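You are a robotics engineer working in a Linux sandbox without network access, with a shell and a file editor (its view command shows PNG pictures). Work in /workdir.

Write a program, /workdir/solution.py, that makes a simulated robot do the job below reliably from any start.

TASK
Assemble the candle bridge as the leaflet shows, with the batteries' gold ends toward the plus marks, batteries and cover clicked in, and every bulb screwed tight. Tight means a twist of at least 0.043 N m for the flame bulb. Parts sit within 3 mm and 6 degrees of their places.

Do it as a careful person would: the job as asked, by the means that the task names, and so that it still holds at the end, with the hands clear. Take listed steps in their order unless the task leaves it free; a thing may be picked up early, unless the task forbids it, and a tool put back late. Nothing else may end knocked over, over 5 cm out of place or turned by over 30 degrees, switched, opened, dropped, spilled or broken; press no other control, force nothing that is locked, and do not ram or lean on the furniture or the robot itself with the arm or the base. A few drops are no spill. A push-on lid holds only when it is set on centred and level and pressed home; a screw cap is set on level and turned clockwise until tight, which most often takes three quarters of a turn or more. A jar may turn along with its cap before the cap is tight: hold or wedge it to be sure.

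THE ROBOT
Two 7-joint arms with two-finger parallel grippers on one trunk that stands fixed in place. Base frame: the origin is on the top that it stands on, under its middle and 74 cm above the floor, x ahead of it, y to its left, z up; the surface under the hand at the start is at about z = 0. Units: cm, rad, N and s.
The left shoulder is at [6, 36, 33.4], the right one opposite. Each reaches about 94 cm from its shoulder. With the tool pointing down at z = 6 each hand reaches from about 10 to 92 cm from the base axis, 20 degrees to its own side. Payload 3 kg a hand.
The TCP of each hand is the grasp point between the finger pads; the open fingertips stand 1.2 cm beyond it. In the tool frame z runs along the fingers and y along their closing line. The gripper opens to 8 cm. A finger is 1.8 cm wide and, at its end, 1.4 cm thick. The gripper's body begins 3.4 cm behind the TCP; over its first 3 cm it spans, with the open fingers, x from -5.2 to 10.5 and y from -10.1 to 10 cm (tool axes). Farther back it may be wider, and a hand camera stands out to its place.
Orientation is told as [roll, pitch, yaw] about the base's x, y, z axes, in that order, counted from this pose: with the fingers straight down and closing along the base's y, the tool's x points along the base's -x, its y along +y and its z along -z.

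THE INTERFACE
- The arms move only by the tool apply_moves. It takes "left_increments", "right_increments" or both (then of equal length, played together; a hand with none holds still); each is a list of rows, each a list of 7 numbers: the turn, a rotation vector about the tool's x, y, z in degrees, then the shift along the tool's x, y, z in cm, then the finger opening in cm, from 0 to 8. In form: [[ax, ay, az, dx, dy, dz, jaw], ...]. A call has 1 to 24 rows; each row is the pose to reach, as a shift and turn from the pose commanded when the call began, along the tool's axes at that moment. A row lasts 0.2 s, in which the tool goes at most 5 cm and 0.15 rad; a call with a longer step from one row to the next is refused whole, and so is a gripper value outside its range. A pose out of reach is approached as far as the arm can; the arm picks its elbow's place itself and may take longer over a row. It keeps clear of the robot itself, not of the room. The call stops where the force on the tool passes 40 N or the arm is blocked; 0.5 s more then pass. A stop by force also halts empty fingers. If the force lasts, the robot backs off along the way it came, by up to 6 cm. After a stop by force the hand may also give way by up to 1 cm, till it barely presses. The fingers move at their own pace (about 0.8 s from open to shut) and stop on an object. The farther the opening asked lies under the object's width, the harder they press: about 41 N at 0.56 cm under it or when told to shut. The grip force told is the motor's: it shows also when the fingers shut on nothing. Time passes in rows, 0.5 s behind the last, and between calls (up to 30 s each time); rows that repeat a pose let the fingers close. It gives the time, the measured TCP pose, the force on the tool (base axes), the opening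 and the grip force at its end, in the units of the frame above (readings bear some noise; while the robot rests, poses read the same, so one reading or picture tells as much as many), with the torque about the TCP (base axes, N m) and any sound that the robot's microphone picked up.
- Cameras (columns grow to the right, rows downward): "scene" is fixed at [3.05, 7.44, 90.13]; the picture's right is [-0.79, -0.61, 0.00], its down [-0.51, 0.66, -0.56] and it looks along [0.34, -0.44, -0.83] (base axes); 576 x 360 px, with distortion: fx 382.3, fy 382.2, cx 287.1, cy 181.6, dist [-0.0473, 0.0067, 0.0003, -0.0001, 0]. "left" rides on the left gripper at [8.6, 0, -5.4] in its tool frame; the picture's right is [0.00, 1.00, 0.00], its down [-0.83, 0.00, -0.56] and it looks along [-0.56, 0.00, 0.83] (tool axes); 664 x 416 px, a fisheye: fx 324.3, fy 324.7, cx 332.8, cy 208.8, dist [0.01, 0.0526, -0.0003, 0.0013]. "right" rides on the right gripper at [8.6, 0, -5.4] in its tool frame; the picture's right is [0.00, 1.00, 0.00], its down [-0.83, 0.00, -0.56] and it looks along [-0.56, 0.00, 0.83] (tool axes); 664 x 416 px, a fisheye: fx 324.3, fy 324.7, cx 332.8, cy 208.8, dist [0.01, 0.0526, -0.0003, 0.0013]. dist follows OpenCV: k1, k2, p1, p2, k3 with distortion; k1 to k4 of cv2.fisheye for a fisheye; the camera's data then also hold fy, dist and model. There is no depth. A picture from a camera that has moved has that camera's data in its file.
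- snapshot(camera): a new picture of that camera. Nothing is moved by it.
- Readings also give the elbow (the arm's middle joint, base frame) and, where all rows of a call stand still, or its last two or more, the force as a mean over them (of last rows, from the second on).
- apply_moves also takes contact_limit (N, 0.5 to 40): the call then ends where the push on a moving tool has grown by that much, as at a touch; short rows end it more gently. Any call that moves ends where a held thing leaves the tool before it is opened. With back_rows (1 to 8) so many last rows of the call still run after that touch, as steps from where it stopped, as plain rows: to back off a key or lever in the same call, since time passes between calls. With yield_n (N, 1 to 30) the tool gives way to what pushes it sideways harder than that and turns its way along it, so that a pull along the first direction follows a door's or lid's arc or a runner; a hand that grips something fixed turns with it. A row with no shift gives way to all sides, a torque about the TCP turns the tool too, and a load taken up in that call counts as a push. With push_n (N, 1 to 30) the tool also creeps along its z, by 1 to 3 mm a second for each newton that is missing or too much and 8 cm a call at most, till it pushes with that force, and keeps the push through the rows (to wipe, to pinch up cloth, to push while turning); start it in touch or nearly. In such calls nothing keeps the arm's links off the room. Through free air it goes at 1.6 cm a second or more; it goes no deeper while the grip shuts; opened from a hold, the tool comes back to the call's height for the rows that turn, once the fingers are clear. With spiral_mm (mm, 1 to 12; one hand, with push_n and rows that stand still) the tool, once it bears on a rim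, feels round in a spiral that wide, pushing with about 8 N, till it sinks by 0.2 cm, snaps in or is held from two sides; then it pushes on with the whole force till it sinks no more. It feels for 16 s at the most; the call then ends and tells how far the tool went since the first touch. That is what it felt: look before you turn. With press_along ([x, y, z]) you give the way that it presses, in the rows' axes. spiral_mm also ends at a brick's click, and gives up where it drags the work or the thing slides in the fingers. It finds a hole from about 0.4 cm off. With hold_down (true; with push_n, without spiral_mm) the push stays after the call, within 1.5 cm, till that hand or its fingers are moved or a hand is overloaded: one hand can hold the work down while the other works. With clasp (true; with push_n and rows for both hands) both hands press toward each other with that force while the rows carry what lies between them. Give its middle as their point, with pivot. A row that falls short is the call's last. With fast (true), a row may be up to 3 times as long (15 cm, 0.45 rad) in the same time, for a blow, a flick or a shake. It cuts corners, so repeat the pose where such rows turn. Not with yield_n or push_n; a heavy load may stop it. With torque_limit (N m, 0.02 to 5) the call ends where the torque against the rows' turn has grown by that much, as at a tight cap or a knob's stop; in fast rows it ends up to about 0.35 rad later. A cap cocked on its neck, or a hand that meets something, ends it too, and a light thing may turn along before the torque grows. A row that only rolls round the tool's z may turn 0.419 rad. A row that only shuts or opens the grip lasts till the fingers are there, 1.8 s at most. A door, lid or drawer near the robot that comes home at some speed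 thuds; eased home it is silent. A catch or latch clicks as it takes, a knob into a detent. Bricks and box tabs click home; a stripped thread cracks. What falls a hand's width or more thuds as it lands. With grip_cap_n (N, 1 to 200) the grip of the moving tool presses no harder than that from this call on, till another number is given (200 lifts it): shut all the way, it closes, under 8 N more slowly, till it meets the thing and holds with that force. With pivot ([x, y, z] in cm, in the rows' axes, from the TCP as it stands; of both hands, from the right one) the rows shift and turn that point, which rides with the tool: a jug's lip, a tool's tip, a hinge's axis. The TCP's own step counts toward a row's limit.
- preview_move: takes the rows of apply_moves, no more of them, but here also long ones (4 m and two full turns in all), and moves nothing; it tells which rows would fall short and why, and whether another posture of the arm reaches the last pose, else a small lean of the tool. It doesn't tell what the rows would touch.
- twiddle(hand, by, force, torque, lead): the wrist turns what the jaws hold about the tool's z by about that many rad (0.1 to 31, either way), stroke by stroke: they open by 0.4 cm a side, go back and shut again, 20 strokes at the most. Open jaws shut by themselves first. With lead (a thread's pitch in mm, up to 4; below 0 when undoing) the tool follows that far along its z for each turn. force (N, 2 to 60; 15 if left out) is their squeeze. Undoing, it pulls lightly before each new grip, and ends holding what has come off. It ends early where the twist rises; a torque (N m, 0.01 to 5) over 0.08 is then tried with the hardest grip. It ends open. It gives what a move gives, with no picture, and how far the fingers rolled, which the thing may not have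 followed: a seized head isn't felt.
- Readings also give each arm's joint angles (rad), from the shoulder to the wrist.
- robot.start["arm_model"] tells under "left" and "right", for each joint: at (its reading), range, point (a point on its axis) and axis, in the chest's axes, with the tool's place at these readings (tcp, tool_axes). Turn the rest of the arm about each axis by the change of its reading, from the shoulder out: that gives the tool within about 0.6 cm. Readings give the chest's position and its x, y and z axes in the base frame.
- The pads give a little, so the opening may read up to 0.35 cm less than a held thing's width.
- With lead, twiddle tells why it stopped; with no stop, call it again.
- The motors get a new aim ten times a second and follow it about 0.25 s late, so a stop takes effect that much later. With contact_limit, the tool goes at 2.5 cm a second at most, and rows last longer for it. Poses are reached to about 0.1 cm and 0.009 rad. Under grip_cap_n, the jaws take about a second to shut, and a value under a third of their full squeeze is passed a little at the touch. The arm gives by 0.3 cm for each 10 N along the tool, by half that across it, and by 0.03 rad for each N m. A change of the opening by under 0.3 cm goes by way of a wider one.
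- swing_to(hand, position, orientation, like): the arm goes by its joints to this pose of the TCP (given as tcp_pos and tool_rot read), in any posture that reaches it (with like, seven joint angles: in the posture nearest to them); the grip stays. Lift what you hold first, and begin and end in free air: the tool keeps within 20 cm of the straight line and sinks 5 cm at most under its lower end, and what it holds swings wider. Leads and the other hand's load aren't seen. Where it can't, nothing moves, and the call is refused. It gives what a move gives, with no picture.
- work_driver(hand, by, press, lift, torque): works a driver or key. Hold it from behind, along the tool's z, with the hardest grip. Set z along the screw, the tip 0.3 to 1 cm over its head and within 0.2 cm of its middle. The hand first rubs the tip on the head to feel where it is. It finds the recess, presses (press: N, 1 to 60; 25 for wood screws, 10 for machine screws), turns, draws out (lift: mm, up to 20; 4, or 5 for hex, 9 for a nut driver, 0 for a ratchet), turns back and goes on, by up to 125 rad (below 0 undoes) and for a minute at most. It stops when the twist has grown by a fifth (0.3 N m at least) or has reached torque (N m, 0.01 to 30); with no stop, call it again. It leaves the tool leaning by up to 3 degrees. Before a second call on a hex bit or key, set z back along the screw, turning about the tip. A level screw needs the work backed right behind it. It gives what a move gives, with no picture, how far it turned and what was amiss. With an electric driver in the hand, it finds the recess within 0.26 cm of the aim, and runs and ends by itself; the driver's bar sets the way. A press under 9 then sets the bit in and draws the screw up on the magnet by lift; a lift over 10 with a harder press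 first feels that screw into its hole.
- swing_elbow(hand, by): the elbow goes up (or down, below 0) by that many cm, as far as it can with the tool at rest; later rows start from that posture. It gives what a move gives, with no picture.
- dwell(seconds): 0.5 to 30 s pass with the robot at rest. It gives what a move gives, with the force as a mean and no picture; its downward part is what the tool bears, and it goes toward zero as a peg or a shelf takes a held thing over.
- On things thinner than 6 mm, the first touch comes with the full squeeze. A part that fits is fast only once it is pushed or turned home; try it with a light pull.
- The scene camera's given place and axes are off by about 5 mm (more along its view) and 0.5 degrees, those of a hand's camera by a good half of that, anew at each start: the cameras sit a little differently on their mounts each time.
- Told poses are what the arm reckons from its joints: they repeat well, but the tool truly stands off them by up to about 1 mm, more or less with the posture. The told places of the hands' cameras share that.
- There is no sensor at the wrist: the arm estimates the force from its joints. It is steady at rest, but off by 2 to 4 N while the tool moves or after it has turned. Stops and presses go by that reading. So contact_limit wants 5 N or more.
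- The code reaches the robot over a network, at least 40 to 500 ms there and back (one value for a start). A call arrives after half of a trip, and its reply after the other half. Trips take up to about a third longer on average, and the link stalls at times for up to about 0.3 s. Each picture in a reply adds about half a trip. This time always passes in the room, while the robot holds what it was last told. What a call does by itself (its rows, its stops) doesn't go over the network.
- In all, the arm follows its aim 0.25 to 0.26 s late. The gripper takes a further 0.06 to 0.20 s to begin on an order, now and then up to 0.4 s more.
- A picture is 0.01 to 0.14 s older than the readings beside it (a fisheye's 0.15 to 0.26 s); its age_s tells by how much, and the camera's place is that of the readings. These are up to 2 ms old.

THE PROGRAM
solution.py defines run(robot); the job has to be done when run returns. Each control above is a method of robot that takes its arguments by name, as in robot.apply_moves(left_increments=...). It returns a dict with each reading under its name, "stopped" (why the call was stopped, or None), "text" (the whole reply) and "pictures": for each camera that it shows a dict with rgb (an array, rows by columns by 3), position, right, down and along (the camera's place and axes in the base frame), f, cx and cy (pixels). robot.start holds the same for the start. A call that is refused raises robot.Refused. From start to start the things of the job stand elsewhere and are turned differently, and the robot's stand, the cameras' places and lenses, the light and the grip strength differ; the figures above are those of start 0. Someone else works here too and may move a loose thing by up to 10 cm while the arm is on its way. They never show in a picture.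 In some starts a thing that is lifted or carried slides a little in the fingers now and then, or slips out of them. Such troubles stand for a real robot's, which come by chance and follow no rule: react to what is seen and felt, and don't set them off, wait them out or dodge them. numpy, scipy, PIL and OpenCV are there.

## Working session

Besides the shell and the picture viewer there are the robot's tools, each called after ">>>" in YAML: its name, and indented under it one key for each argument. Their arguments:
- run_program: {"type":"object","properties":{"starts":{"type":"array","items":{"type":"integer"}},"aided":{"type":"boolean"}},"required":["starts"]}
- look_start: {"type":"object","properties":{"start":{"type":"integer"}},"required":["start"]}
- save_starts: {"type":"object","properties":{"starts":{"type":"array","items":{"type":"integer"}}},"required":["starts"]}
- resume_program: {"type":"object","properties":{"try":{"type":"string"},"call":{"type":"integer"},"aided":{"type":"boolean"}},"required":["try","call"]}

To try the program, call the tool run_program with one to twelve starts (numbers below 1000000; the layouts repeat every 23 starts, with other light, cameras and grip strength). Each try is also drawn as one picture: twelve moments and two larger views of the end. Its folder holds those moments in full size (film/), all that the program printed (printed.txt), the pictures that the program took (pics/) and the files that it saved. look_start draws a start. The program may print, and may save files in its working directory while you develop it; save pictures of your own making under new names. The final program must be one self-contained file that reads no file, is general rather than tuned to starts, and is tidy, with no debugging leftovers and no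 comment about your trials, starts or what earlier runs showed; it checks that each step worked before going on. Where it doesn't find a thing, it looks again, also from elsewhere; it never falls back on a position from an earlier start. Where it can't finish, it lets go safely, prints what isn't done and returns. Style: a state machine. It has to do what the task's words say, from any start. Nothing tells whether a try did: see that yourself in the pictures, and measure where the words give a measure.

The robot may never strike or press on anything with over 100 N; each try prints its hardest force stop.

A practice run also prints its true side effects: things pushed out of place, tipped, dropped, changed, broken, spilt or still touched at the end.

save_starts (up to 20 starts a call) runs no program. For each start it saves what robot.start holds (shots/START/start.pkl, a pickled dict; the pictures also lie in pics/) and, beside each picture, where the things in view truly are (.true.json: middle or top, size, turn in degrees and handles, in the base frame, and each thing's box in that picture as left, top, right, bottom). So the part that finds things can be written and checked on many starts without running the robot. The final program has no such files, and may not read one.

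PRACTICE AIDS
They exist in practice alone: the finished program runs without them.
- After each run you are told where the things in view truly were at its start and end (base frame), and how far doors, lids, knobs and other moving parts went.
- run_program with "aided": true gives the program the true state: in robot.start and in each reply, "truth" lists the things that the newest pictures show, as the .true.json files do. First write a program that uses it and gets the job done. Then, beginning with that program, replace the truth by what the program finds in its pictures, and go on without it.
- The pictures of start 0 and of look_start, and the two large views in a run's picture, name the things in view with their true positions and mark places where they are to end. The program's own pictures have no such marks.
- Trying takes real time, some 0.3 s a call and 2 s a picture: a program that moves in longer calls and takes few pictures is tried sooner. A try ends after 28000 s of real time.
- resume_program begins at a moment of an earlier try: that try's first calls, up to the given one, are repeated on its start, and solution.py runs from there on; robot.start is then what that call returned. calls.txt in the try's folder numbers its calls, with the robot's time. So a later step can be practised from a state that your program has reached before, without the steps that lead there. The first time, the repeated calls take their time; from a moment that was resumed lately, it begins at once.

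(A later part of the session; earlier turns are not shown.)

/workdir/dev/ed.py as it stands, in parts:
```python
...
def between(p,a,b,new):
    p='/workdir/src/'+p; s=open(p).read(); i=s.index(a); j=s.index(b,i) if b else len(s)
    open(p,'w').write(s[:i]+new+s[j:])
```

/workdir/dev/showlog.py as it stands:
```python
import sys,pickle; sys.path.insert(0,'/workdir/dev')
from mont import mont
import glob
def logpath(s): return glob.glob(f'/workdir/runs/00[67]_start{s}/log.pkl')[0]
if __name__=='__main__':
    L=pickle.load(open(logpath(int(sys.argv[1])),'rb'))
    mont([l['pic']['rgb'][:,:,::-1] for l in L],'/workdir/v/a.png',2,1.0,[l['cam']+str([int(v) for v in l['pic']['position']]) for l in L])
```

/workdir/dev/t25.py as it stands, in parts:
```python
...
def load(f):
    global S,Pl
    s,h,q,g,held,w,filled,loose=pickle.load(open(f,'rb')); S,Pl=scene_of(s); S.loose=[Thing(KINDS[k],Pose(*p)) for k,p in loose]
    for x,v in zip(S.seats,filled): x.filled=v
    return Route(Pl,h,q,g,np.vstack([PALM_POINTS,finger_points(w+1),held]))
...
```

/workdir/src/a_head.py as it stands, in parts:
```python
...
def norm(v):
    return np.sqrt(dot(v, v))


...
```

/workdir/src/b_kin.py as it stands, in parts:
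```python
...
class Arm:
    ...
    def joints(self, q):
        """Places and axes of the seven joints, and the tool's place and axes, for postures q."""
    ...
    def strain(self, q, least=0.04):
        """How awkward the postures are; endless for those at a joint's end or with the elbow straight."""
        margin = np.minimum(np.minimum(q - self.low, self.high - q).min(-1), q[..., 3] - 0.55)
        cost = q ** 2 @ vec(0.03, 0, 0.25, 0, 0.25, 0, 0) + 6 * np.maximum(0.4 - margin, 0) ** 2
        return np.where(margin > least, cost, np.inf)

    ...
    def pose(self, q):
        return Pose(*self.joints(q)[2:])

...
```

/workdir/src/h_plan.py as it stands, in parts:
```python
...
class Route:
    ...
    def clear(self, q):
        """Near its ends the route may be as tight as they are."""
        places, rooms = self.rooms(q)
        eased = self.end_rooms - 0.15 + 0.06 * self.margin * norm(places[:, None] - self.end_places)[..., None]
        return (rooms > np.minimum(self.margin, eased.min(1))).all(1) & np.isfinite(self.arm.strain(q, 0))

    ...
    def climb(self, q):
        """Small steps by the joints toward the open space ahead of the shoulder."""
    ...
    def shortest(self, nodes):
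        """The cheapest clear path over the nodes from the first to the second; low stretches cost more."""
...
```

```bash
cd /workdir && cat src/e_find.py src/f_table.py src/g_scene.py
```

```text
# ---------------------------------------------------------------- finding things

LYING = turn(vec(0, 1, 0), np.pi / 2)


def stances(kind):
    """The ways in which the kind rests on a level surface, before any turn about the vertical."""
    return [np.eye(3), LYING] if kind in (BATTERY, SLEEVE, BULB) else [np.eye(3)]


def likeness(kind, places, axes, views, others):
    """How well the views show the kind's colours at each of the poses, and not round about them."""
    inside, around = np.zeros((2, len(kind.probes), 2, len(places)))
    for view in views:
        near = view.shows(places, others, -0.3)
        nearness = 30 / norm(places[near] - view.pose.p)
        for row, (colour, probes) in enumerate(kind.probes.items()):
            pixels = view.project(np.concatenate(probes) @ np.swapaxes(axes[near], 1, 2) + places[near, None])
            seen = view.sample(view.colour("open"), pixels)
            shares = np.stack([seen * view.sample(view.colour(colour), pixels), seen]) * nearness[:, None]
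            for sums, half in zip((inside, around), np.split(shares, 2, -1)):
                sums[row][:, near] += half.mean(-1)
    return np.mean((inside[:, 0] / (inside[:, 1] + 0.2)) * (1 - around[:, 0] / (around[:, 1] + 1e-6)), 0)


def guesses(kind, views, where, random, count=3000):
    """Resting poses that put the kind's first colour on pixels of that colour."""
    colour, (probes, _) = next(iter(kind.probes.items()))
    places, axes = [], []
    for view in views:
        share = view.colour(colour) * view.colour("open")
        weights = np.cumsum(share * (1.01 - cv2.blur(share, (25, 25))) ** 2 + 1e-7, dtype=float)
        rows, columns = np.unravel_index(np.searchsorted(weights, random.uniform(0, weights[-1], count)), share.shape)
        R = turn(UP, random.uniform(-np.pi, np.pi, count)) @ random.choice(stances(kind), count)
        lift = 0 if kind is BRIDGE else random.choice([0, 0, 0, 0, 0.8, 1.2, 1.2, 3.4], count)
        offsets = rotate(R, random.choice(probes, count))
        heights = lift - (R[:, 2] @ kind.corners.T).min(1) * (kind is not BRIDGE) + offsets[:, 2]
        places.append(view.on_level(np.stack([columns, rows], 1), heights[:, None]) - offsets)
        axes.append(R)
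    places, axes = np.concatenate(places), np.concatenate(axes)
    chosen = random.permutation(np.flatnonzero(where(places)))[:count]
    return places[chosen], axes[chosen]


def candidates(kind, views, others, where, most=30):
    """The poses at which the colours agree best, found by letting guesses wander."""
    random = np.random.default_rng(0)
    places, axes = guesses(kind, views, where, random)
    spread = vec(1, 1, 0, 0, 0, 0.12) if kind is BRIDGE else vec(0.7, 0.7, 0.3, 0.05, 0.05, 0.9 / kind.radius)
    for width in (1, 0.7, 0.5, 0.3, 0):
        feet = places[:, 2] + (axes[:, 2] @ kind.corners.T).min(1)
        merit = likeness(kind, places, axes, views, others) - 0.04 * np.abs(feet) + 0.2 * np.minimum(feet, 0)
        best = []
        while len(best) < most and len(merit) and merit.max() > 0.1:
            best.append(merit.argmax())
            alike = axes[:, :, 2] @ axes[best[-1], :, 2]
            merit[(norm(places[:, :2] - places[best[-1], :2]) < 1.8) & ((np.abs(alike) if kind is SLEEVE else alike) > 0.5)] = 0
        if not best or not width:
            return [Thing(kind, Pose(places[i], axes[i])) for i in best]
        steps = width * spread * random.normal(size=(len(best), 50, 6)) * (np.arange(50) > 0)[:, None]
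        places = (places[best, None] + steps[..., :3]).reshape(-1, 3)
        axes = from_rotvec(steps[..., 3:].reshape(-1, 3)) @ np.repeat(axes[best], 50, 0)


def evidence(thing, views, others):
    """How well edges and colours show the thing at its pose, from 0 to about 1; None if nothing would."""
    traces = [found for found in (trace(view, thing, others, 1) for view in views) if found]
    if not traces:
        return None
    strength = np.concatenate([found.strength.max(1) for found in traces]).mean()
    drop = np.concatenate([found.drop[found.coloured].max(1) for found in traces])
    colours = likeness(thing.kind, thing.pose.p[None], thing.pose.R[None], views, others)[0]
    return np.sqrt(colours) * strength * drop.sum() / (len(drop) + 10)


def at_rest(thing, slack):
    """The nearest pose in which the thing rests squarely, if it is within so many rad of one."""
    for stance in stances(thing.kind):
        up = stance[2] if stance[2, 2] or not thing.kind.is_round else unit(thing.pose.R[2] * vec(1, 1, 0))
        up = thing.pose.R @ up
        if thing.kind in (BATTERY, RING, SLEEVE) and up[2] < 0:
            up = -up
        if up[2] > np.cos(slack):
            return Pose(thing.pose.p, from_rotvec(cross(up, UP) / np.sinc(np.arccos(min(up[2], 1)) / np.pi)) @ thing.pose.R)


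def refine(thing, views, others, span=8):
    """Fits a loose part freely, then lets it rest squarely, and on the table, where it nearly does."""
    turning = 1.0 / thing.kind.radius
    if not fit(thing, views, (0.4, 0.4, 0.3, 0.08, 0.08, 0.4 * turning), others, span):
        return False
    square = at_rest(thing, 0.15)
    if square:
        thing.pose = square
        on_table = thing.foot < 0.4
        thing.pose = square.raised(-thing.foot * on_table)
        fit(thing, views, (0.3, 0.3, 0.2 * (not on_table), 0, 0, 0.2 * turning), others, rough=False)
    return True


def overlap(a, b):
    """How deep two things reach into each other."""
    return -min(one.distance(other.pose.apply(other.kind.skin[:, 0])).min() for one, other in ((a, b), (b, a)))


def find(kind, count, views, others, where, least):
    """Up to so many more things of the kind, besides the others; their evidence is at least `least`."""
    found, rivals = [], []
    for thing in candidates(kind, views, others, where, 8 + 3 * count):
        if refine(thing, views, others, 5) and where(thing.pose.p[None])[0]:
            thing.evidence = evidence(thing, views, others) or 0
            rivals.append(thing)
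    for thing in sorted(rivals, key=lambda thing: -thing.evidence):
        known = [*others, *found]
        if (len(found) < count and thing.evidence >= least and all(overlap(thing, other) < 0.5 for other in known)
                and (evidence(thing, views, known) or 0) >= least):
            found.append(thing)
    return found


# ---------------------------------------------------------------- the table

CELL = 0.4
FLOOR = np.stack(np.meshgrid(np.arange(-12, 80, CELL), np.arange(-110, 110, CELL), [0.0], indexing="ij"), -1)[:, :, 0]
MAT = Kind("mat", [box((-17, 17), (-36, 36), (-0.02, 0), "mat", 2.0)])
LEAFLET = Kind("leaflet", [box((0, 0.1), (-21, 21), (0, 29.7), "white", 1.0)])


def find_mat(views):
    """The green mat, which lies square to the robot."""
    points = FLOOR[::2, ::2]
    green = sum(view.colour_at("mat", points) * view.colour_at("open", points) for view in views)
    seen = sum(view.colour_at("open", points) for view in views)
    filled = ndimage.uniform_filter(green / (seen + 0.1), np.rint(np.ptp(MAT.corners[:, :2], axis=0) / (2 * CELL)).astype(int))
    mat = Thing(MAT, Pose(points[np.unravel_index(filled.argmax(), filled.shape)], np.eye(3)))
    fit(mat, views, (1.5, 1.5, 0, 0, 0, 0.01), span=30)
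    return mat


def find_leaflet(views, mat):
    """The leaflet, which leans back from the far edge of the mat."""
    tries = [Thing(LEAFLET, mat.pose.times(Pose(vec(16.7, y, 0.9), turn(vec(0, 1, 0), 0.545)))) for y in np.arange(-6, 6.1, 1.2)]
    for leaflet in tries:
        fit(leaflet, views, (0.4, 0.5, 0.01, 0, 0.003, 0.02), span=12)
    return max(tries, key=lambda leaflet: evidence(leaflet, views, ()) or 0)


class Clutter:
    """Where the table bears low things that have no model here, such as racks and trays."""

    HEIGHTS = {"things": 1.3, "dark wood": 2.1}

    def __init__(self):
        self.covered = {colour: np.zeros(FLOOR.shape[:2], bool) for colour in self.HEIGHTS}
        self.gaps = {}

    def update(self, views, others):
        """A cell is bare if any view shows it so; it takes two views to call it covered."""
        points = FLOOR.reshape(-1, 3)
        counts, shares = np.zeros(len(points)), np.ones((len(self.HEIGHTS), len(points)))
        for view in views:
            cells = np.flatnonzero(norm(points - view.pose.p) < 1.6 * view.pose.p[2])
            cells = cells[view.shows(points[cells], others, 0.25)]
            counts[cells] += 1
            for row, (colour, height) in zip(shares, self.HEIGHTS.items()):
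                samples = [view.colour_at(colour, points[cells] + z * UP) for z in (0.1, 0.6 * height)]
                row[cells] = np.minimum(row[cells], np.minimum(*samples))
        for row, colour in zip(shares, self.HEIGHTS):
            covered = (row > 0.4) & ((counts > 1) | self.covered[colour].ravel())
            self.covered[colour] = ndimage.binary_opening(covered.reshape(FLOOR.shape[:2]), np.ones((2, 2)))
            self.gaps[colour] = CELL * (ndimage.distance_transform_edt(~self.covered[colour])
                                        - ndimage.distance_transform_edt(self.covered[colour]))

    def distance(self, points, above):
        """How far the points lie from the clutter that is higher than `above`; its middle may bear pegs."""
        cells = np.clip(np.rint((points[..., :2] - FLOOR[0, 0, :2]) / CELL).astype(int), 0, np.array(FLOOR.shape[:2]) - 1)
        gaps = {colour: gaps[cells[..., 0], cells[..., 1]] for colour, gaps in self.gaps.items()}
        layers = [(gaps[colour], height) for colour, height in self.HEIGHTS.items() if height > above + 0.6]
        if above < 0.4:
            layers.append((gaps["things"] + 1.4, 3.0))
        return np.min([points[..., 2] + 9, *(np.maximum(gap, points[..., 2] - height) for gap, height in layers)], 0)


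# ---------------------------------------------------------------- the scene

# What the hands keep away from: the space under the leaflet, the wall, and the next workplace to the left.
BEHIND_LEAFLET = Kind("leaflet", [box((0, 20), (-21, 21), (-1, 29.7), spacing=30)])
SURROUNDINGS = Kind("surroundings", [box((36, 60), (-150, 150), (0, 150), spacing=90),
                                     box((-17, 17), (45, 110), (0, 3), spacing=90),
                                     box((-17, 17), (52, 110), (0, 16), spacing=90),
                                     box((16, 36), (50, 110), (0, 27), spacing=90)])
BASES = {"left": vec(6, 36), "right": vec(6, -36)}


class Seat:
    """Where a part is to end, in the bridge's frame. From `entry` above that the part meets the bridge,
    and `drops` are the heights above it at which the part may be let go, the best first."""

    def __init__(self, kind, place, entry, drops):
        self.kind, self.entry, self.drops = kind, entry, drops
        self.pose = Pose(vec(*place), LYING if kind is BATTERY else np.eye(3))
        self.name = f"{kind.name} at {place[0]:+.0f} cm"
        self.filled = self.done = False


def leaflet_steps():
    """The seats in the leaflet's order; the outer posts come first, which leaves the hand most room."""
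    return [*(Seat(BATTERY, (x, BOX_Y, 2.6), 1.7, (0.95, 1.85)) for x in (-2.8, 2.8)),
            Seat(COVER, (0, BOX_Y, 2.75), 2.7, (2.5, 3.1)),
            *(Seat(RING, (x, y, top - POST_LENGTH + 0.55), 7.0, (3.6, 4.6, 5.6)) for x, y, top in POSTS),
            *(Seat(SLEEVE, (x, y, top - POST_LENGTH + 4.0), 5.9, (0.6, 2.0, 3.6)) for x, y, top in POSTS),
            *(Seat(BULB, (x, y, top + 1.6), 1.0, (0.6,)) for x, y, top in POSTS)]


class Scene:
    """What is known of the things on the table."""

    def __init__(self, bridge, mat, leaflet):
        self.bridge, self.mat, self.leaflet = bridge, mat, leaflet
        self.keep_out = [Thing(BEHIND_LEAFLET, leaflet.pose), Thing(SURROUNDINGS, mat.pose)]
        self.seats = leaflet_steps()
        self.loose = []
        self.clutter = Clutter()

    def part_at(self, seat):
        return Thing(seat.kind, self.bridge.pose.times(seat.pose))

    def things(self, *but):
        """All that may hide something or be in the way, but for the given things and seats."""
        seated = [self.part_at(seat) for seat in self.seats if seat.filled and seat not in but]
        return [thing for thing in (self.bridge, self.leaflet, *seated, *self.loose) if thing not in but]

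    def on_workplace(self, places):
        local = self.mat.pose.local(places)[..., :2]
        return np.all((local > (-46, -54)) & (local < (36, 45)), -1)

    def distance(self, points, but=None, within=2.0):
        """How far the points lie from everything on the table, and from the scene camera's pole."""
        flat = points.reshape(-1, 3)
        x, y, z = np.ascontiguousarray(flat.T)
        gaps = np.minimum(self.clutter.distance(flat, but.foot if isinstance(but, Thing) else 0), np.hypot(x, y) - 3)
        for thing in (*self.things(but, self.leaflet), *self.keep_out):
            corners = thing.pose.apply(thing.kind.corners)
            low, high = corners.min(0) - within, corners.max(0) + within
            near = np.flatnonzero((x > low[0]) & (x < high[0]) & (y > low[1]) & (y < high[1]) & (z < high[2]))
            if len(near):
                gaps[near] = np.minimum(gaps[near], thing.distance(flat[near], within))
        return np.minimum(gaps, within).reshape(points.shape[:-1])

    def clearance(self, points, but=None):
        """The least room that each row of points of a hand has, also from the table and the arms' bases."""
        z = points[..., 2]
        columns = [norm(points[..., :2] - base) - np.interp(z, (14, 16, 40, 50), (10, 8, 8, 0)) for base in BASES.values()]
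        pole, table = norm(points[..., :2]) - 5.3, np.where(z < 0.1, -1, z + 0.8)
        return np.min([self.distance(points, but), *columns, pole, table], 0).min(-1)

    def lying_on(self, part):
        """The loose parts that would be taken along if this one were lifted."""
        lifted = [Thing(part.kind, part.pose.raised(by)) for by in (0.8, 2.0)]
        return [other for other in self.loose if other is not part and norm(other.pose.p - part.pose.p) < 10
                and any(overlap(thing, other) > 0.25 for thing in lifted)]

    def in_the_way(self, part):
        """The loose parts that lie on this one, else those close by, the nearest first."""
        near = [other for other in self.loose if other is not part and norm(other.pose.p - part.pose.p) < 11]
        return self.lying_on(part) or sorted(near, key=lambda other: norm(other.pose.p - part.pose.p))

    def free_spots(self, part, count=8):
        """Bare places near the part that both hands reach, the best first."""
        points = FLOOR[::5, ::5][self.on_workplace(FLOOR[::5, ::5])]
        floor, above = (self.distance(points + z * UP, within=11) for z in (0.5, 6))
        radii = np.array([norm(points[:, :2] - base) for base in BASES.values()])
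        cost = (0.15 * np.maximum(np.abs(radii - 53) - 20, 0).sum(0) - 0.4 * np.minimum(floor, 6) - 0.2 * above
                + 0.01 * norm(points - part.pose.p) + np.where((floor > part.kind.radius + 0.5) & (points[:, 0] > 12), 0, np.inf))
        spots = []
        while len(spots) < count and np.isfinite(cost.min()):
            spots.append(points[cost.argmin()])
            cost[norm(points - spots[-1]) < 7] = np.inf
        return spots
```

```bash
cd /workdir && cat src/h_plan.py
```

```text
# ---------------------------------------------------------------- grips

# The tool in the part's frame, the width that the fingers close on, and how little the grip is liked. Where room
# is short, the hand comes down `aside` from there or `askew`, and the closing fingers draw the part square.
Grip = namedtuple("Grip", "pose width cost aside askew", defaults=[0.0, 0.0])
LEANS = np.radians([0, 15, -15, 30, -30, 45, -45, 60, -60, 75, -75, 90, -90])


def grip_at(point, axes, on_pad, width, cost=0.0):
    """The grip that lays a point (x, z) of the pads on a point of the part."""
    return Grip(Pose(vec(*point) - axes @ vec(on_pad[0], 0, on_pad[1]), axes), width, cost)


def side_grips(along, width, cost=0.0):
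    """Grips across a round part: with the pads' middle, or with their end where the table is near."""
    return [*(grip_at((0, 0, along), tool_axes(0, lean), (0, 0.3), width, cost) for lean in LEANS[:9]),
            *(grip_at((0, 0, along), tool_axes(0, lean), (0.25 * np.sign(lean), 0.75), width, cost + 0.1) for lean in LEANS[5:])]


GRIPS = {
    BATTERY: [*(grip_at((0, 0, 0), turn(vec(1, 0, 0), side * np.pi / 2), (0, 0.85), 4.95) for side in (1, -1)),
              *side_grips(0, 2.5, 0.5)],
    COVER: [*(grip_at((3.1, 0, 0.95), tool_axes(yaw), (0, 0.9), 4.0) for yaw in (0, np.pi)),
            *(grip_at((x, 0, 0.4), tool_axes(0, lean), (0, 0.3), 4.0, 0.5 + 0.1 * abs(x))
              for x in (0, 4.5, -4.5) for lean in LEANS[[0, 3, 4, 5]])],
    RING: [grip_at((0, 0, 0.25 * abs(lean)), tool_axes(0, lean), (np.clip(-1.2 * lean, -0.55, 0.55), 0.85), 3.8, abs(lean))
           for lean in LEANS[:7]],
    SLEEVE: [*side_grips(1.9, 2.2), *side_grips(0.6, 2.2, 0.3)],
    BULB: side_grips(-0.1, 1.95),
}
for flat, askew in ((RING, 0), (BATTERY, 0), (COVER, 0), (COVER, 0.3)):
    GRIPS[flat] += [grip._replace(cost=grip.cost + 1.5 + 3 * askew, aside=side, askew=side * askew)
                    for grip in GRIPS[flat] if grip.width > 3 and not grip.aside for side in (1, -1)]
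GAP = 1.0
STROKE = 1.2


def alike(kind, pose, spins=24):
    """All the poses in which a part would lie as it does in this one."""
    if not kind.is_round:
        return [pose, pose.rolled(np.pi)]
    poses = []
    for z in (pose.R[:, 2], -pose.R[:, 2])[:1 + (kind in (RING, SLEEVE))]:
        y = unit(cross(z, UP if abs(z[2]) < 0.7 else vec(1, 0, 0)))
        poses += [Pose(pose.p, R) for R in np.column_stack([cross(y, z), y, z]) @ turn(UP, np.arange(spins) * 2 * np.pi / spins)]
    return poses


# ---------------------------------------------------------------- planning

# A hand's pose at its work, the pose from which it goes straight there, the one it goes on to, and a posture.
Stance = namedtuple("Stance", "cost hand pose before after q")
Transfer = namedtuple("Transfer", "cost part grip pick place")


def tilt_cost(R):
    tilt = np.arccos(np.clip(-R[..., 2, 2], -1, 1))
    return np.where(tilt < 1.6, 1.5 * tilt ** 2, np.inf)


def crowding(clearance, wanted):
    return np.where(clearance > 0.05, 2 * np.maximum(1 - clearance / wanted, 0) ** 2, np.inf)


def placed(points, p, R):
    """The points of a hand at each of its poses."""
    return points @ np.swapaxes(R, 1, 2) + p[:, None]


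def pick_choices(part, grip, spins):
    tool = grip.pose.times(Pose(vec(0, grip.aside, 0), turn(vec(1, 0, 0), grip.askew)))
    tools = [pose.times(tool) for pose in alike(part.kind, part.pose, spins)]
    return [(0.0, tool, tool.backed(4), tool.raised(2)) for tool in tools]


def place_choices(kind, goals, grip):
    """`goals` lists (cost, pose of the part, height from which it comes down)."""
    return [(cost, tool, tool.raised(height), tool) for cost, goal, height in goals
            for tool in (pose.times(grip.pose) for pose in alike(kind, goal))]


def spot_goals(kind, spot):
    """The ways to lay a part down at a spot on the table."""
    goals = []
    for axes in [LYING] if kind is BATTERY else stances(kind):
        place = spot + (0.05 - (kind.corners @ axes[2]).min()) * UP
        yaws = np.arange(4) * np.pi / 4 if axes is LYING or kind is COVER else [0.0]
        goals += [(0.0, Pose(place, turn(UP, yaw) @ axes), 4.0) for yaw in yaws]
    return goals


class Planner:
    """Chooses grips, stances and routes that the arms reach and that keep clear of the scene."""

    def __init__(self, scene, arms):
        self.scene, self.arms = scene, arms
        self.shunned = []

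    def is_shunned(self, stance):
        return any(stance.hand == other.hand and norm(stance.pose.p - other.pose.p) < 0.5
                   and np.trace(stance.pose.R.T @ other.pose.R) > 2.96 for other in self.shunned)

    def arm_room(self, hand, q):
        middles, radii = self.arms[hand].balls(q)
        shoulder, = (arm.shoulder for name, arm in self.arms.items() if name != hand)
        gaps = [self.scene.distance(middles, within=10), middles[..., 2], norm(middles - shoulder) - 12]
        return (np.min(gaps, 0) - radii).min(-1)

    def stances(self, choices, opening, but=None, hands=HANDS):
        """The workable ones among choices of (cost, pose, before, after), for any of the hands, the best first."""
        p, R = stacked([choice[1] for choice in choices])
        costs = tilt_cost(R) + [choice[0] for choice in choices]
        for points, wanted in ((PALM_POINTS[:60], 0.05), (finger_points(opening), 0.8), (PALM_POINTS, 1.5)):
            left = np.flatnonzero(np.isfinite(costs))
            costs[left] += crowding(self.scene.clearance(placed(points, p[left], R[left]), but), wanted)
        left, found = np.flatnonzero(np.isfinite(costs)), []
        for hand in hands if len(left) else ():
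            q, strain = self.arms[hand].easiest(p[left], R[left])
            totals = costs[left] + strain + crowding(self.arm_room(hand, q), 2.0)
            found += [Stance(total, hand, *choices[i][1:], posture) for i, total, posture in zip(left, totals, q) if total < np.inf]
        return sorted(found, key=lambda stance: stance.cost)

    def along(self, hand, q, *poses):
        """The posture in which the arm ends if it goes straight through the poses from q; None if it can't."""
        steps = line(poses)
        track, through = self.arms[hand].follow(q, steps)
        palms = placed(PALM_POINTS, *stacked(steps))
        if through and min(self.scene.clearance(palms).min(), self.arm_room(hand, track).min()) > 0:
            return track[-1]

    def best(self, stances):
        """The first of the stances from which the arm gets on to its poses before and after, in some posture."""
        for stance in itertools.filterfalse(self.is_shunned, stances):
            arm = self.arms[stance.hand]
            for q in itertools.chain([stance.q], arm.others(stance.pose)):
                if all(self.along(stance.hand, q, stance.pose, end) is not None for end in (stance.before, stance.after)):
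                    return stance._replace(q=q, cost=stance.cost + arm.strain(q) - arm.strain(stance.q))

    def transfer(self, parts, goals, hands=HANDS, spins=24):
        """The best way for one hand to take one of the parts to one of the goals, or None."""
        kind = parts[0].kind
        grips = GRIPS[kind]

        def least_tilt(poses):
            axes = np.array([pose.R for one in poses for pose in alike(kind, one)])
            return np.array([tilt_cost(axes @ grip.pose.R).min() for grip in grips])

        @functools.cache
        def options(number, part):
            grip = grips[number]
            if part:
                return self.stances(pick_choices(part, grip, spins), grip.width + GAP + 2 * abs(grip.aside), part, hands)
            return self.stances(place_choices(kind, goals, grip), grip.width + GAP, None, hands)

        @functools.cache
        def best(number, part, hand):
            return self.best(stance for stance in options(number, part) if stance.hand == hand)

        placing = least_tilt([goal for _, goal, _ in goals]) + [grip.cost for grip in grips]
        bounds = [(bound, number, part) for part in parts for number, bound in enumerate(placing + least_tilt([part.pose]))]
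        chosen, least = None, np.inf
        for (bound, number, part), hand in itertools.product(sorted(bounds, key=lambda entry: entry[0]), hands):
            if bound < least and options(number, None):
                costs = [min((s.cost for s in options(number, at) if s.hand == hand), default=np.inf) for at in (part, None)]
                if grips[number].cost + sum(costs) < least and best(number, part, hand) and best(number, None, hand):
                    pick, place = best(number, part, hand), best(number, None, hand)
                    cost = grips[number].cost + pick.cost + place.cost
                    if cost < least:
                        chosen, least = Transfer(cost, part, grips[number], pick, place), cost - 0.2
        return chosen

    def seat_goals(self, seat):
        pose = self.scene.part_at(seat).pose
        return [(0.25 * rank, pose.raised(drop), max(seat.entry - drop, 0) + 1) for rank, drop in enumerate(seat.drops)]

    def set_aside(self, part, onward):
        """A transfer of the part to a free spot, from which it can go on to the goals `onward`, if there are any."""
        if not any(self.best(self.stances(pick_choices(part, grip, 72), grip.width + GAP + 2 * abs(grip.aside), part))
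                   for grip in GRIPS[part.kind]):
            return None
        for spot in self.scene.free_spots(part):
            goals = spot_goals(part.kind, spot)
            transfer = self.transfer([part], goals) or self.transfer([part], goals, spins=72)
            if transfer:
                before, part.pose = part.pose, transfer.place.pose.times(transfer.grip.pose.inverse())
                goes_on = not onward or self.transfer([part], onward)
                part.pose = before
                if goes_on:
                    return transfer

    def next_transfer(self, seat):
        """The transfer that fills the seat, else one that prepares that; and the seat, or None for the latter."""
        parts = [part for part in self.scene.loose if part.kind is seat.kind]
        free = [part for part in parts if not self.scene.lying_on(part)]
        goals = self.seat_goals(seat)
        direct = free and self.transfer(free, goals)
        if direct and (direct.cost < 7 or direct.part.set_aside):
            return direct, seat
        near = {other: None for part in parts for other in self.scene.in_the_way(part) if not direct}
        for part in (*free, *near):
            transfer = part.set_aside < 2 and self.set_aside(part, part in free and goals)
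            if transfer:
                return transfer, None
        return direct, seat


class Route:
    """Finds postures through which an arm swings from one posture to another, with some points of its hand clear."""

    def __init__(self, planner, hand, start, goal, points):
        self.planner, self.hand, self.arm, self.points = planner, hand, planner.arms[hand], points
        self.ends = np.array([start, goal])
        self.end_places, self.end_rooms = self.rooms(self.ends)
        self.random = np.random.default_rng(len(planner.shunned))
        self.margin = 1.8

    def rooms(self, q):
        """The TCP's places, and the room of the hand, of the arm, and over parts that may have come to stand anywhere."""
        _, _, p, R = self.arm.joints(q)
        points = placed(self.points, p, R)
        shoulders = np.min([norm(points - arm.shoulder).min(1) for arm in self.planner.arms.values()], 0) - 12
        arm = np.minimum(self.planner.arm_room(self.hand, q), shoulders) + 1
        return p, np.stack([self.planner.scene.clearance(points), arm, points[..., 2].min(1) - 6], 1)

    def clear(self, q):
        """Near its ends the route may be as tight as they are."""
        places, rooms = self.rooms(q)
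        eased = self.end_rooms - 0.15 + 0.06 * self.margin * norm(places[:, None] - self.end_places)[..., None]
        return (rooms > np.minimum(self.margin, eased.min(1))).all(1) & np.isfinite(self.arm.strain(q, 0))

    def rise(self, q):
        pose = self.arm.pose(q)
        return self.arm.follow(q, line([pose, pose.raised(24)], 4.1))[0]

    def climb(self, q):
        """Small steps by the joints toward the open space ahead of the shoulder."""
        chain = []
        for _ in range(14):
            steps = 0.2 * self.random.normal(size=(60, 7))
            offsets = self.arm.joints(q + steps)[2] - self.arm.shoulder
            cost = (np.abs(offsets[:, 2]) + 0.4 * np.abs(norm(offsets[:, :2]) - 42) + 0.1 * np.abs(offsets[:, 1])
                    + 3 * self.arm.strain(q + steps) + 2 * norm(q + steps - self.ends.mean(0)))
            steps = steps[cost.argsort()[:20]]
            free = self.clear(q + steps) & self.clear(q + steps / 2)
            q = q + free.any() * steps[free.argmax()]
            chain.append(q)
        return chain

    def shortest(self, nodes):
        """The cheapest clear path over the nodes from the first to the second; low stretches cost more."""
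        p = self.arm.joints(nodes)[2]
        low = np.maximum(24 - p[:, 2], 0)
        lengths = (12 + 8 * np.abs(nodes - nodes[:, None]).max(-1) + 0.3 * norm(p - p[:, None])
                   + 0.1 * np.maximum(low, low[:, None]) * norm((p - p[:, None])[..., :2]))

        @functools.cache
        def passable(a, b):
            count = int(max(norm(p[a] - p[b]) / 2, np.abs(nodes[a] - nodes[b]).max() / 0.1)) + 2
            return self.clear(np.linspace(nodes[a], nodes[b], count)).all()

        for _ in range(40):
            onward, path = csgraph.dijkstra(lengths, indices=1, return_predecessors=True)[1], [0]
            while onward[path[-1]] >= 0:
                path.append(onward[path[-1]])
            barred = [edge for edge in zip(path, path[1:]) if not passable(*edge)]
            if not barred:
                return nodes[path[1:]] if path[-1] == 1 else None
            for a, b in barred:
                alike_a, alike_b = (np.exp(-norm(nodes - nodes[end])) for end in (a, b))
                lengths += 15 * (np.outer(alike_a, alike_b) + np.outer(alike_b, alike_a))
                lengths[a, b] = lengths[b, a] = np.inf

    def find(self):
        nodes = np.vstack([self.rise(q) for q in (*self.ends, self.ends.mean(0))])
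        for self.margin in (1.8, 1.2, 0.8, 0.5):
            path = self.shortest(np.vstack([self.ends, nodes[self.clear(nodes)]]))
            if path is not None:
                return path
            nodes = np.vstack([nodes, *map(self.climb, self.ends)])
```

```bash
cd /workdir && cat dev/lib.py dev/ed.py dev/t22.py dev/t25.py dev/e4.py dev/xl.py dev/mk.sh dev/t19.py
```

```text
import sys,glob,pickle,time,json; sys.path.insert(0,'/workdir/dev')
for f in sorted(glob.glob('/workdir/src/*.py'),key=lambda f:f.split('/')[-1].replace('_','0')): exec(compile(open(f).read(),f,'exec'))
from mont import mont
from showlog import logpath
from tr import alltruth
np.set_printoptions(precision=3,suppress=True,linewidth=170)
def toolpose(r,h): return Pose(vec(*r[h+'_tcp_pos']),Rotation.from_euler('xyz',r[h+'_tool_rot']).as_matrix()@TOOL_DOWN)
def views(path,cams=None,tint=True):
    L=pickle.load(open(path,'rb')); cams={} if cams is None else cams; V=[]
    for l in L:
        h=l['cam']; t=toolpose(l['reply'],h)
        if h not in cams: cams[h]=Camera(l['pic'],t)
        v=View(l['pic']['rgb'],cams[h],t,l['reply'][h+'_opening']); v.hand=h; v.tag=l.get('tag',''); V.append(v)
        if tint: cams[h].tints.append(table_tint(v.rgb))
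    return V,cams
def draw(v,things,sc=2,others=(),crop=None,gam=.7):
    im=cv2.resize((255*(v.rgb[:,:,::-1]/255.)**gam).astype(np.uint8),None,fx=sc,fy=sc,interpolation=cv2.INTER_CUBIC)
    for t in things:
        f=t if isinstance(t,Trace) else trace(v,t,[o for o in others if o is not t],3)
        if not f: continue
        pl,st=f.match(np.zeros(len(f.points)),1.)
        for p,e,s in zip(f.pixels,pl,st): cv2.circle(im,tuple(np.round(((p+.5)*sc-.5)*8).astype(int).tolist()),8,(0,255,0) if abs(e)<.6 and s>.15 else (0,0,255),-1,cv2.LINE_AA,3)
    if crop: im=im[crop[1]*sc:crop[3]*sc,crop[0]*sc:crop[2]*sc]
    return im
def survey(s):
    V,cams=views(logpath(s)); m,b=pickle.load(open(f'/workdir/dev/cal{s}.pkl','rb'))
    for h in cams: cams[h].mount=Pose(*m[h])
    return V,cams,Thing(BRIDGE,Pose(*b))
def zoom(v,things,centre,r=40,size=360,others=()):
    c=np.clip(v.project(centre),r,(664-r,416-r)).astype(int); sc=max(2,round(size/2/r))
    return cv2.resize(draw(v,things,sc,others,crop=(c[0]-r,c[1]-r,c[0]+r,c[1]+r)),(size,size),interpolation=cv2.INTER_AREA)
KINDS={k.name:k for k in (COVER,BATTERY,SLEEVE,RING,BULB)}
def world(s):
    m,l,P,cov=pickle.load(open(f'/workdir/dev/world{s}.pkl','rb'))
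    return Thing(MAT,Pose(*m)),Thing(LEAFLET,Pose(*l)),[Thing(KINDS[k],Pose(*p)) for k,p in P],cov
def sub(p,*pairs):
    p='/workdir/src/'+p; s=open(p).read()
    for a,b in pairs:
        assert s.count(a)==1,(p,s.count(a),a); s=s.replace(a,b)
    open(p,'w').write(s)
def between(p,a,b,new):
    p='/workdir/src/'+p; s=open(p).read(); i=s.index(a); j=s.index(b,i) if b else len(s)
    open(p,'w').write(s[:i]+new+s[j:])
exec(open('/workdir/dev/lib.py').read()); import os
def scene_of(s):
    d=pickle.load(open(f'/workdir/shots/{s}/start.pkl','rb')); ch=Pose(np.array(d['chest position']),np.array(d['chest axes']).T)
    A={h:Arm(d['arm_model'][h],ch) for h in HANDS}; m,l,P,cov=world(s); b=Thing(BRIDGE,Pose(*pickle.load(open(f'/workdir/dev/cal{s}.pkl','rb'))[1]))
    S=Scene(b,m,l); S.loose=P; S.clutter.covered=cov
    for c in cov: S.clutter.gaps[c]=CELL*(ndimage.distance_transform_edt(~cov[c])-ndimage.distance_transform_edt(cov[c]))
    return S,Planner(S,A)
tl=lambda st:int(np.degrees(np.arccos(-st.pose.R[2,2].clip(-1,1))))
def show(t): return '%s%.1f(%d/%d%s)'%(t.pick.hand[0],t.cost,tl(t.pick),tl(t.place),'~'*bool(t.grip.aside)+''.join(c for c,st in zip('pP',(t.pick,t.place)) if abs(st.q[4])>1.8))
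def trip(t):
    h=t.pick.hand; o=''; pts=np.vstack([PALM_POINTS,finger_points(t.grip.width+1)]); q=Q[h]
    for st,held in ((t.pick,0),(t.place,1)):
        g=Pl.along(h,st.q,st.pose,st.before)
        t0=time.time(); r=Route(Pl,h,q,g,np.vstack([pts,t.grip.pose.local(t.part.kind.corners)]) if held else pts).find(); TT[0]+=time.time()-t0
        if r is None: o+='!route%d'%held; pickle.dump((s,h,q,g,t.grip.pose.local(t.part.kind.corners) if held else np.zeros((0,3)),t.grip.width,[x.filled for x in S.seats],[(p.kind.name,tuple(p.pose)) for p in S.loose]),open('/tmp/fail%d_%d.pkl'%(s,len(hops)),'wb'))
        else: hops.append(len(r))
        q=Pl.along(h,st.q,st.pose,st.after)
        if not held: S.loose.remove(t.part)
    S.loose.append(t.part); Q[h]=g; return o
if __name__=='__main__':
  for s in map(int,sys.argv[1:]):
    S,Pl=scene_of(s); out=''; t0=time.time(); last=None; Q={h:Pl.arms[h].at for h in HANDS}; hops=[]; TT=[0]
    for seat in S.seats[:int(os.environ.get('N',18))]:
        if seat.kind is not last: out+=' |'+seat.kind.name[:3]; last=seat.kind
        while True:
            t,to=Pl.next_transfer(seat)
            if t: out+=trip(t)
            if to or not t: break
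            out+=' [%s %s]'%(t.part.kind.name[:3],show(t)); t.part.pose=t.place.pose.times(t.grip.pose.inverse()); t.part.set_aside+=1
        if t: out+=' '+(show(t) if t.cost>2 else t.pick.hand[0]); S.loose.remove(t.part)
        else: out+=' NONE'
        seat.filled=True
    print(s,'%.0fs'%(time.time()-t0),'%.0fs'%TT[0],np.bincount(hops)[1:],out,flush=True)
__name__='x'; exec(open('/workdir/dev/t22.py').read())
def load(f):
    global S,Pl
    s,h,q,g,held,w,filled,loose=pickle.load(open(f,'rb')); S,Pl=scene_of(s); S.loose=[Thing(KINDS[k],Pose(*p)) for k,p in loose]
    for x,v in zip(S.seats,filled): x.filled=v
    return Route(Pl,h,q,g,np.vstack([PALM_POINTS,finger_points(w+1),held]))
if sys.argv[1]=='v':
  for f in sys.argv[2:]:
    R=load(f); R.margin=.8; print(f,R.hand,R.end_rooms.round(1).tolist())
    for q in R.ends:
        c=np.array([q,*R.climb(q)]); p,rm=R.rooms(c); print('   ',q.round(1),'->',c[-1].round(1)); print('      z',p[:,2].round(0),'rooms',rm[-1].round(1))
else:
  for f in sys.argv[1:]:
    R=load(f); t=time.time(); r=R.find(); print(f,None if r is None else len(r),R.margin,'%.1fs'%(time.time()-t))
import pickle,time
def rpy(R): return Rotation.from_matrix(R@TOOL_DOWN).as_euler('xyz').tolist()
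def run(robot):
    d=robot.start; ch=Pose(np.array(d['chest position']),np.array(d['chest axes']).T)
    A={h:Arm(d['arm_model'][h],ch) for h in HANDS}
    y0=(d['left_tcp_pos'][1]+d['right_tcp_pos'][1])/2
    log=[]; rest={'left':[0,0,0,2.1,0,1,0],'right':[0,0,0,2.1,0,1,0]}
    def swing(h,p,R):
        a=A[h]; l=np.linspace(a.low[6],a.high[6],200); Q,M=a.postures(np.array(p,float),R,l)
        c=np.where(M>.1,Q[...,2]**2+.5*Q[...,4]**2+.05*Q[...,0]**2,99); i=np.unravel_index(c.argmin(),c.shape)
        try: return robot.swing_to(hand=h,position=list(map(float,p)),orientation=rpy(R),like=Q[i].tolist())
        except robot.Refused as e: print('refused',h,p,e,c[i])
    park={'left':([32,68,42],tool_axes(.6)),'right':([32,-68,42],tool_axes(-.6))}
    views={'left':[],'right':[]}
    for x,pitch,ys in ((55,.3,(40,14,-14,-40)),(33,.58,(-38,-13,13,38))):
        for y in ys:
            h='left' if y0+y>0 else 'right'
            if y==max(ys) and y0+y>-12: h='left'
            s=A[h].shoulder; yaw=np.clip(heading(vec(x,y0+y)-s[:2]),-.7,.7)
            views[h].append(([x,y0+y,42 if x<40 else 40],tool_axes(yaw,pitch)))
    for h,o in (('left','right'),('right','left')):
        swing(o,*park[o])
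        for p,R in views[h]:
            r=swing(h,p,R)
            if r is None: continue
            s=robot.snapshot(camera=h)
            log.append(dict(cam=h,pic=dict(s['pictures'][h]),reply={k:v for k,v in r.items() if k not in('pictures','truth')},truth=s.get('truth')))
    pickle.dump(log,open('log.pkl','wb'))
import pickle,time
class X:
    def __init__(s,robot):
        s.r=robot; s.last=robot.start; s.jaw={h:8. for h in HANDS}; s.log=[]; s.n=0
    def pose(s,h): return Pose(np.array(s.last[h+'_tcp_pos'],float),Rotation.from_euler('xyz',s.last[h+'_tool_rot']).as_matrix()@TOOL_DOWN)
    def tell(s,h,tag):
        L=s.last; s.n+=1
        ex=[l for l in L['text'].split('\n') if not l.startswith(('left_','right_','chest','clock','left joints','right joints','stops so','stopped in'))]
        print(f"#{s.n} {tag} t={L['clock']} p={L[h+'_tcp_pos']} r={L[h+'_tool_rot']} F={L[h+'_contact_force']} T={L[h+'_ft_torque']} o={L[h+'_opening']} g={L[h+'_gripper_force']} {(L['stopped'] or '')[:75]} {ex or ''}")
    def go(s,h,*poses,jaw=None,step=4.,hold=0,tag='',**kw):
        if jaw is not None: s.jaw[h]=jaw
        a=s.pose(h); seq=[]
        for b in poses:
            d,ang=a.gap(b); n=max(1,int(np.ceil(d/step)),int(np.ceil(ang/.13)))
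            seq+=[a.toward(b,(i+1)/n) for i in range(n)]; a=b
        seq+=[a]*hold
        while seq:
            ch,seq=seq[:24],seq[24:]; inv=s.pose(h).inverse(); rows=[]
            for b in ch:
                t=inv.times(b); rows.append([*np.degrees(to_rotvec(t.R)).tolist(),*t.p.tolist(),s.jaw[h]])
            s.last=s.r.apply_moves(**{h+'_increments':rows},**kw)
            s.tell(h,f"{tag} err={np.round(s.pose(h).p-ch[-1].p,2)}")
            if s.last['stopped'] or 'out of reach' in s.last['text']: break
        return s.last
    def still(s,h,jaw=None,n=1,tag='',**kw):
        if jaw is not None: s.jaw[h]=jaw
        s.last=s.r.apply_moves(**{h+'_increments':[[0,0,0,0,0,0,s.jaw[h]]]*n},**kw); s.tell(h,tag); return s.last
    def swing(s,h,P):
        s.last=s.r.swing_to(hand=h,position=P.p.tolist(),orientation=Rotation.from_matrix(P.R@TOOL_DOWN).as_euler('xyz').tolist()); s.tell(h,'swing')
    def snap(s,h,tag=''):
        r=s.r.snapshot(camera=h); s.n+=1; print(f'#{s.n} snap {len(s.log)} {tag}',[l for l in r['text'].split('\n') if 'heard' in l] or '')
        s.log.append(dict(tag=tag,cam=h,pic=dict(r['pictures'][h]),reply={k:v for k,v in s.last.items() if k not in('pictures','truth')},truth=r.get('truth')))
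        pickle.dump(s.log,open('log.pkl','wb')); return r
def T(p,yaw=0,pitch=0,roll=0): return Pose(np.array(p,float),tool_axes(*np.radians([yaw,pitch,roll])))
#!/bin/bash
cd /workdir; cat src/a_head.py src/b_kin.py dev/xl.py "$@" > solution.py
exec(open('/workdir/dev/lib.py').read())
NAME={'battery':BATTERY,'battery cover':COVER,'drip ring':RING,'candle sleeve':SLEEVE,'flame bulb':BULB}
for s in map(int,sys.argv[1:]):
    V,cams,b=survey(s); T=alltruth(s); t=time.time(); m=find_mat(V); l=find_leaflet(V,m); t1=time.time()-t
    where=lambda p:np.all((m.pose.local(p)[:,:2]>(-46,-54))&(m.pose.local(p)[:,:2]<(36,45)),1); P=[]; out=''
    for kind,n in ((COVER,1),(SLEEVE,5),(BATTERY,2),(BULB,5),(RING,5)):
        F=find(kind,n+1,V,[b,l,*P],where,.05); P+=F[:n]
        d=lambda c:min([norm(c.pose.p-t['centre']) for t in T if NAME.get(t['name']) is kind]+[99])
        out+=' | '+' '.join('%d%s'%(100*c.evidence,'' if n<3 or d(c)<.45 else '(%.1f)'%d(c)) for c in F[:n] if n<3 or d(c)>=.45 or c is F[min(n,len(F))-1])+' >'+''.join('%d'%(100*c.evidence) for c in F[n:])+' MISS'*(len(F)<n)
    t2=time.time()-t; C=Clutter(); C.update(V,[b,l,*P]); print(s,'%.0f %.0f %.0f'%(t1,t2,time.time()-t),m.pose.local(l.pose.p)[1].round(1),out)
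    pickle.dump((tuple(m.pose),tuple(l.pose),[(p.kind.name,tuple(p.pose)) for p in P],C.covered),open(f'dev/world{s}.pkl','wb'))
```

```bash
cd /workdir && ls runs && cat dev/e9.py | head -40; grep -i -A3 "twid" runs/012_start20/printed.txt runs/013_start20/printed.txt | cut -c1-420 | head -40
```

```text
003_start21
004_start11
005_start21
006_start0
006_start1
006_start10
006_start11
006_start2
006_start3
006_start4
006_start5
006_start6
006_start7
006_start8
006_start9
007_start12
007_start13
007_start14
007_start15
007_start16
007_start17
007_start18
007_start19
007_start20
007_start21
007_start22
008_start20
009_start20
010_start20
011_start20
012_start20
013_start20
014_start20
015_start15
015_start20
015_start3
016_start20
017_start20
def run(robot):
    x=X(robot); h='left'; x.jaw[h]=0
    x.last=robot.dwell(seconds=.5); x.tell(h,'dwell')
    for i in range(3):
        x.last=robot.twiddle(hand=h,by=12,force=15,torque=.06,lead=1.5); x.tell(h,'twiddle'); print([k for k in x.last if not k.startswith(('left','right'))])
        r=x.snap(h,'tw'); print([(t['centre'],t['yaw'],t['tilt']) for t in r['truth'] if t['centre'][2]>11])
runs/013_start20/printed.txt:#2 twiddle t=203.9 p=[37.88, 11.52, 12.53] r=[-0.002, 0.001, -0.782] F=[1.8, -0.4, 0.5] T=[0.07, 0.26, -0.19] o=3.09 g=0.1  ['fingers rolled: 6.999', 'strokes: 10']
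runs/013_start20/printed.txt-['stopped', 'text', 'clock', 'chest position', 'chest axes', 'stops so far', 'fingers rolled', 'strokes', 'truth', 'pictures']
runs/013_start20/printed.txt-#3 snap 0 tw 
runs/013_start20/printed.txt-[([37.9, 11.6, 12.4], -90.0, 0)]
runs/013_start20/printed.txt:#4 twiddle t=262.2 p=[37.86, 11.49, 12.23] r=[-0.007, 0.0, -1.995] F=[0.7, 0.7, 1.6] T=[0.0, -0.13, -0.39] o=3.09 g=0.0 the twist at the wrist rose to the torque asked for ['fingers rolled: 11.205', 'strokes: 8', 'stopped: the twist at the wrist rose to the torque asked for']
runs/013_start20/printed.txt-['stopped', 'text', 'clock', 'chest position', 'chest axes', 'stops so far', 'fingers rolled', 'strokes', 'truth', 'pictures']
runs/013_start20/printed.txt-#5 snap 1 tw 
runs/013_start20/printed.txt-[([37.9, 11.6, 12.0], -39.0, 0)]
runs/013_start20/printed.txt:#6 twiddle t=275.0 p=[37.87, 11.49, 12.21] r=[-0.007, 0.0, -2.046] F=[-0.6, -0.2, 2.0] T=[0.1, -0.18, -0.42] o=3.09 g=0.0 the twist at the wrist rose to the torque asked for ['fingers rolled: 0.035', 'strokes: 2', 'stopped: the twist at the wrist rose to the torque asked for']
runs/013_start20/printed.txt-['stopped', 'text', 'clock', 'chest position', 'chest axes', 'stops so far', 'fingers rolled', 'strokes', 'truth', 'pictures']
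runs/013_start20/printed.txt-#7 snap 2 tw 
runs/013_start20/printed.txt-[([37.9, 11.6, 12.0], -41.0, 0)]
```

```bash
cd /workdir && cat dev/tr.py dev/mont.py; python3 -c "
import json,glob
f=sorted(glob.glob('shots/20/pics/*.true.json'))[0]; d=json.load(open(f)); print(f); print(json.dumps(d)[:1500])"
```

```text
import sys,pickle,json,glob; sys.path.insert(0,'/workdir/dev')
from showlog import logpath
import numpy as np
def alltruth(s):
    th={}
    def add(T):
        if isinstance(T,dict): T=T.get('things',[])
        for t in T or []:
            for k in list(th):
                if k[0]==t['name'] and np.abs(np.subtract(k[1],t['centre'])).max()<.35: break
            else: th[(t['name'],tuple(t['centre']))]=t
    for c in ['scene','left','right']: add(json.load(open(f'/workdir/shots/{s}/pics/000_{c}.true.json')))
    for l in pickle.load(open(logpath(s),'rb')): add(l['truth'])
    return sorted(th.values(),key=lambda t:t['name'])
if __name__=='__main__':
    for t in alltruth(int(sys.argv[1])): print(t['name'],t['centre'],t['size'],t['yaw'],t['tilt'],{k:v for k,v in t.items() if k not in('name','centre','size','yaw','tilt','box','foot_top_z')})
    names={}
    for s in range(23):
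        for t in alltruth(s): names.setdefault((t['name'],tuple(t['size'])),[]).append(s)
    for k,v in names.items(): print(k,len(v))
import sys, cv2, numpy as np
def mont(ims,out,cols=2,scale=1.0,labels=None):
    o=[]
    for i,im in enumerate(ims):
        im=cv2.resize(im,None,fx=scale,fy=scale,interpolation=cv2.INTER_CUBIC) if scale!=1 else im.copy()
        if labels: cv2.putText(im,str(labels[i]),(4,16),0,.55,(0,0,255),2)
        o.append(im)
    H=max(i.shape[0] for i in o); W=max(i.shape[1] for i in o)
    o=[cv2.copyMakeBorder(i,0,H-i.shape[0],0,W-i.shape[1],0) for i in o]
    while len(o)%cols: o.append(np.zeros_like(o[0]))
    cv2.imwrite(out,np.vstack([np.hstack(o[i:i+cols]) for i in range(0,len(o),cols)]))
if __name__=='__main__':
    out,cols,scale=sys.argv[1],int(sys.argv[2]),float(sys.argv[3])
    mont([cv2.imread(f) for f in sys.argv[4:]],out,cols,scale,[f.split('/')[-1] for f in sys.argv[4:]])
shots/20/pics/000_left.true.json
{"time_s": 0.0, "things": [{"name": "candle bridge", "centre": [33.3, -0.1, 7.4], "size": [32.0, 13.0, 14.8], "yaw": -95.0, "tilt": 0, "foot_top_z": [0.0, 14.8], "box": [-62, -149, 224, 80]}, {"name": "drip ring", "centre": [22.1, 38.8, 0.6], "size": [4.0, 4.0, 1.1], "yaw": -163.0, "tilt": 0, "foot_top_z": [0.0, 1.1], "box": [416, -193, 471, -162]}, {"name": "candle sleeve", "centre": [20.0, 40.8, 2.9], "size": [2.2, 2.2, 5.8], "yaw": 65.0, "tilt": 0, "foot_top_z": [0.0, 5.8]}, {"name": "drip ring", "centre": [21.3, 17.0, 0.6], "size": [4.0, 4.0, 1.1], "yaw": 3.0, "tilt": 0, "foot_top_z": [0.0, 1.1], "box": [165, -188, 211, -165]}, {"name": "candle sleeve", "centre": [25.8, 40.0, 2.9], "size": [2.2, 2.2, 5.8], "yaw": 0.0, "tilt": 0, "foot_top_z": [0.0, 5.8], "box": [428, -191, 511, -123]}, {"name": "drip ring", "centre": [46.8,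 -1.6, 0.6], "size": [4.0, 4.0, 1.1], "yaw": 148.0, "tilt": 0, "foot_top_z": [0.0, 1.1], "box": [54, 70, 90, 112]}, {"name": "candle sleeve", "centre": [17.3, 2.6, 2.9], "size": [2.2, 2.2, 5.8], "yaw": -104.0, "tilt": 0, "foot_top_z": [0.0, 5.8]}, {"name": "drip ring", "centre": [32.2, 35.7, 0.6], "size": [4.0, 4.0, 1.1], "yaw": -150.0, "tilt": 0, "foot_top_z": [0.0, 1.1], "box": [378, -111, 430, -60]}, {"name": "candle sleeve", "centre": [15.8, 8.8, 2.9], "size": [2.2, 2.2, 5.8], "yaw": 81.0, "tilt": 0, "foot_top_z": [0.0, 5.8]}, {"name": "drip ring", "centre": [43.8, 32.3, 0.6], "size": [4.0, 4.0, 1.1], "yaw": -14.0, "tilt": 0, "foot_top_z": [0.0, 1.1
```

```bash
cd /workdir && export OMP_NUM_THREADS=1 OPENBLAS_NUM_THREADS=1; ls /tmp/fail*.pkl; python3 - <<'E'
import sys; sys.path.insert(0,'dev')
from ed import *
between('h_plan.py','    def climb(self, q):','    def shortest(', '''    def climb(self, q):
        """Short steps by the joints toward the open space ahead of the shoulder."""
        chain = []
        for _ in range(24):
            steps = self.random.normal(size=(120, 7)) * self.random.uniform(0.02, 0.2, (120, 1))
            places = self.arm.joints(q + steps)[2]
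            offsets = places - self.arm.shoulder
            cost = (np.abs(offsets[:, 2]) + 0.4 * np.abs(norm(offsets[:, :2]) - 42) + 0.1 * np.abs(offsets[:, 1])
                    + 3 * self.arm.strain(q + steps) + 2 * norm(q + steps - self.ends.mean(0))
                    + 3 * np.maximum(norm(places - self.arm.pose(q).p) - 4, 0))
            for step in steps[cost.argsort()[:24:2]]:
                if self.clear(q + np.outer((0.33, 0.67, 1), step)).all():
                    q = q + step
                    chain.append(q)
                    break
        return np.reshape(chain, (-1, 7))

''')
E
python3 dev/t25.py /tmp/fail*.pkl
```

```text
/tmp/fail12_1.pkl
/tmp/fail13_7.pkl
/tmp/fail17_7.pkl
/tmp/fail18_3.pkl
/tmp/fail22_1.pkl
/tmp/fail22_5.pkl
/tmp/fail5_1.pkl
/tmp/fail6_4.pkl
/tmp/fail8_1.pkl
/tmp/fail12_1.pkl None 0.5 4.9s
/tmp/fail13_7.pkl None 0.5 4.2s
/tmp/fail17_7.pkl None 0.5 9.6s
/tmp/fail18_3.pkl None 0.5 4.1s
/tmp/fail22_1.pkl None 0.5 4.4s
/tmp/fail22_5.pkl None 0.5 4.9s
/tmp/fail5_1.pkl None 0.5 5.5s
/tmp/fail6_4.pkl 2 0.8 2.0s
/tmp/fail8_1.pkl None 0.5 3.6s
```

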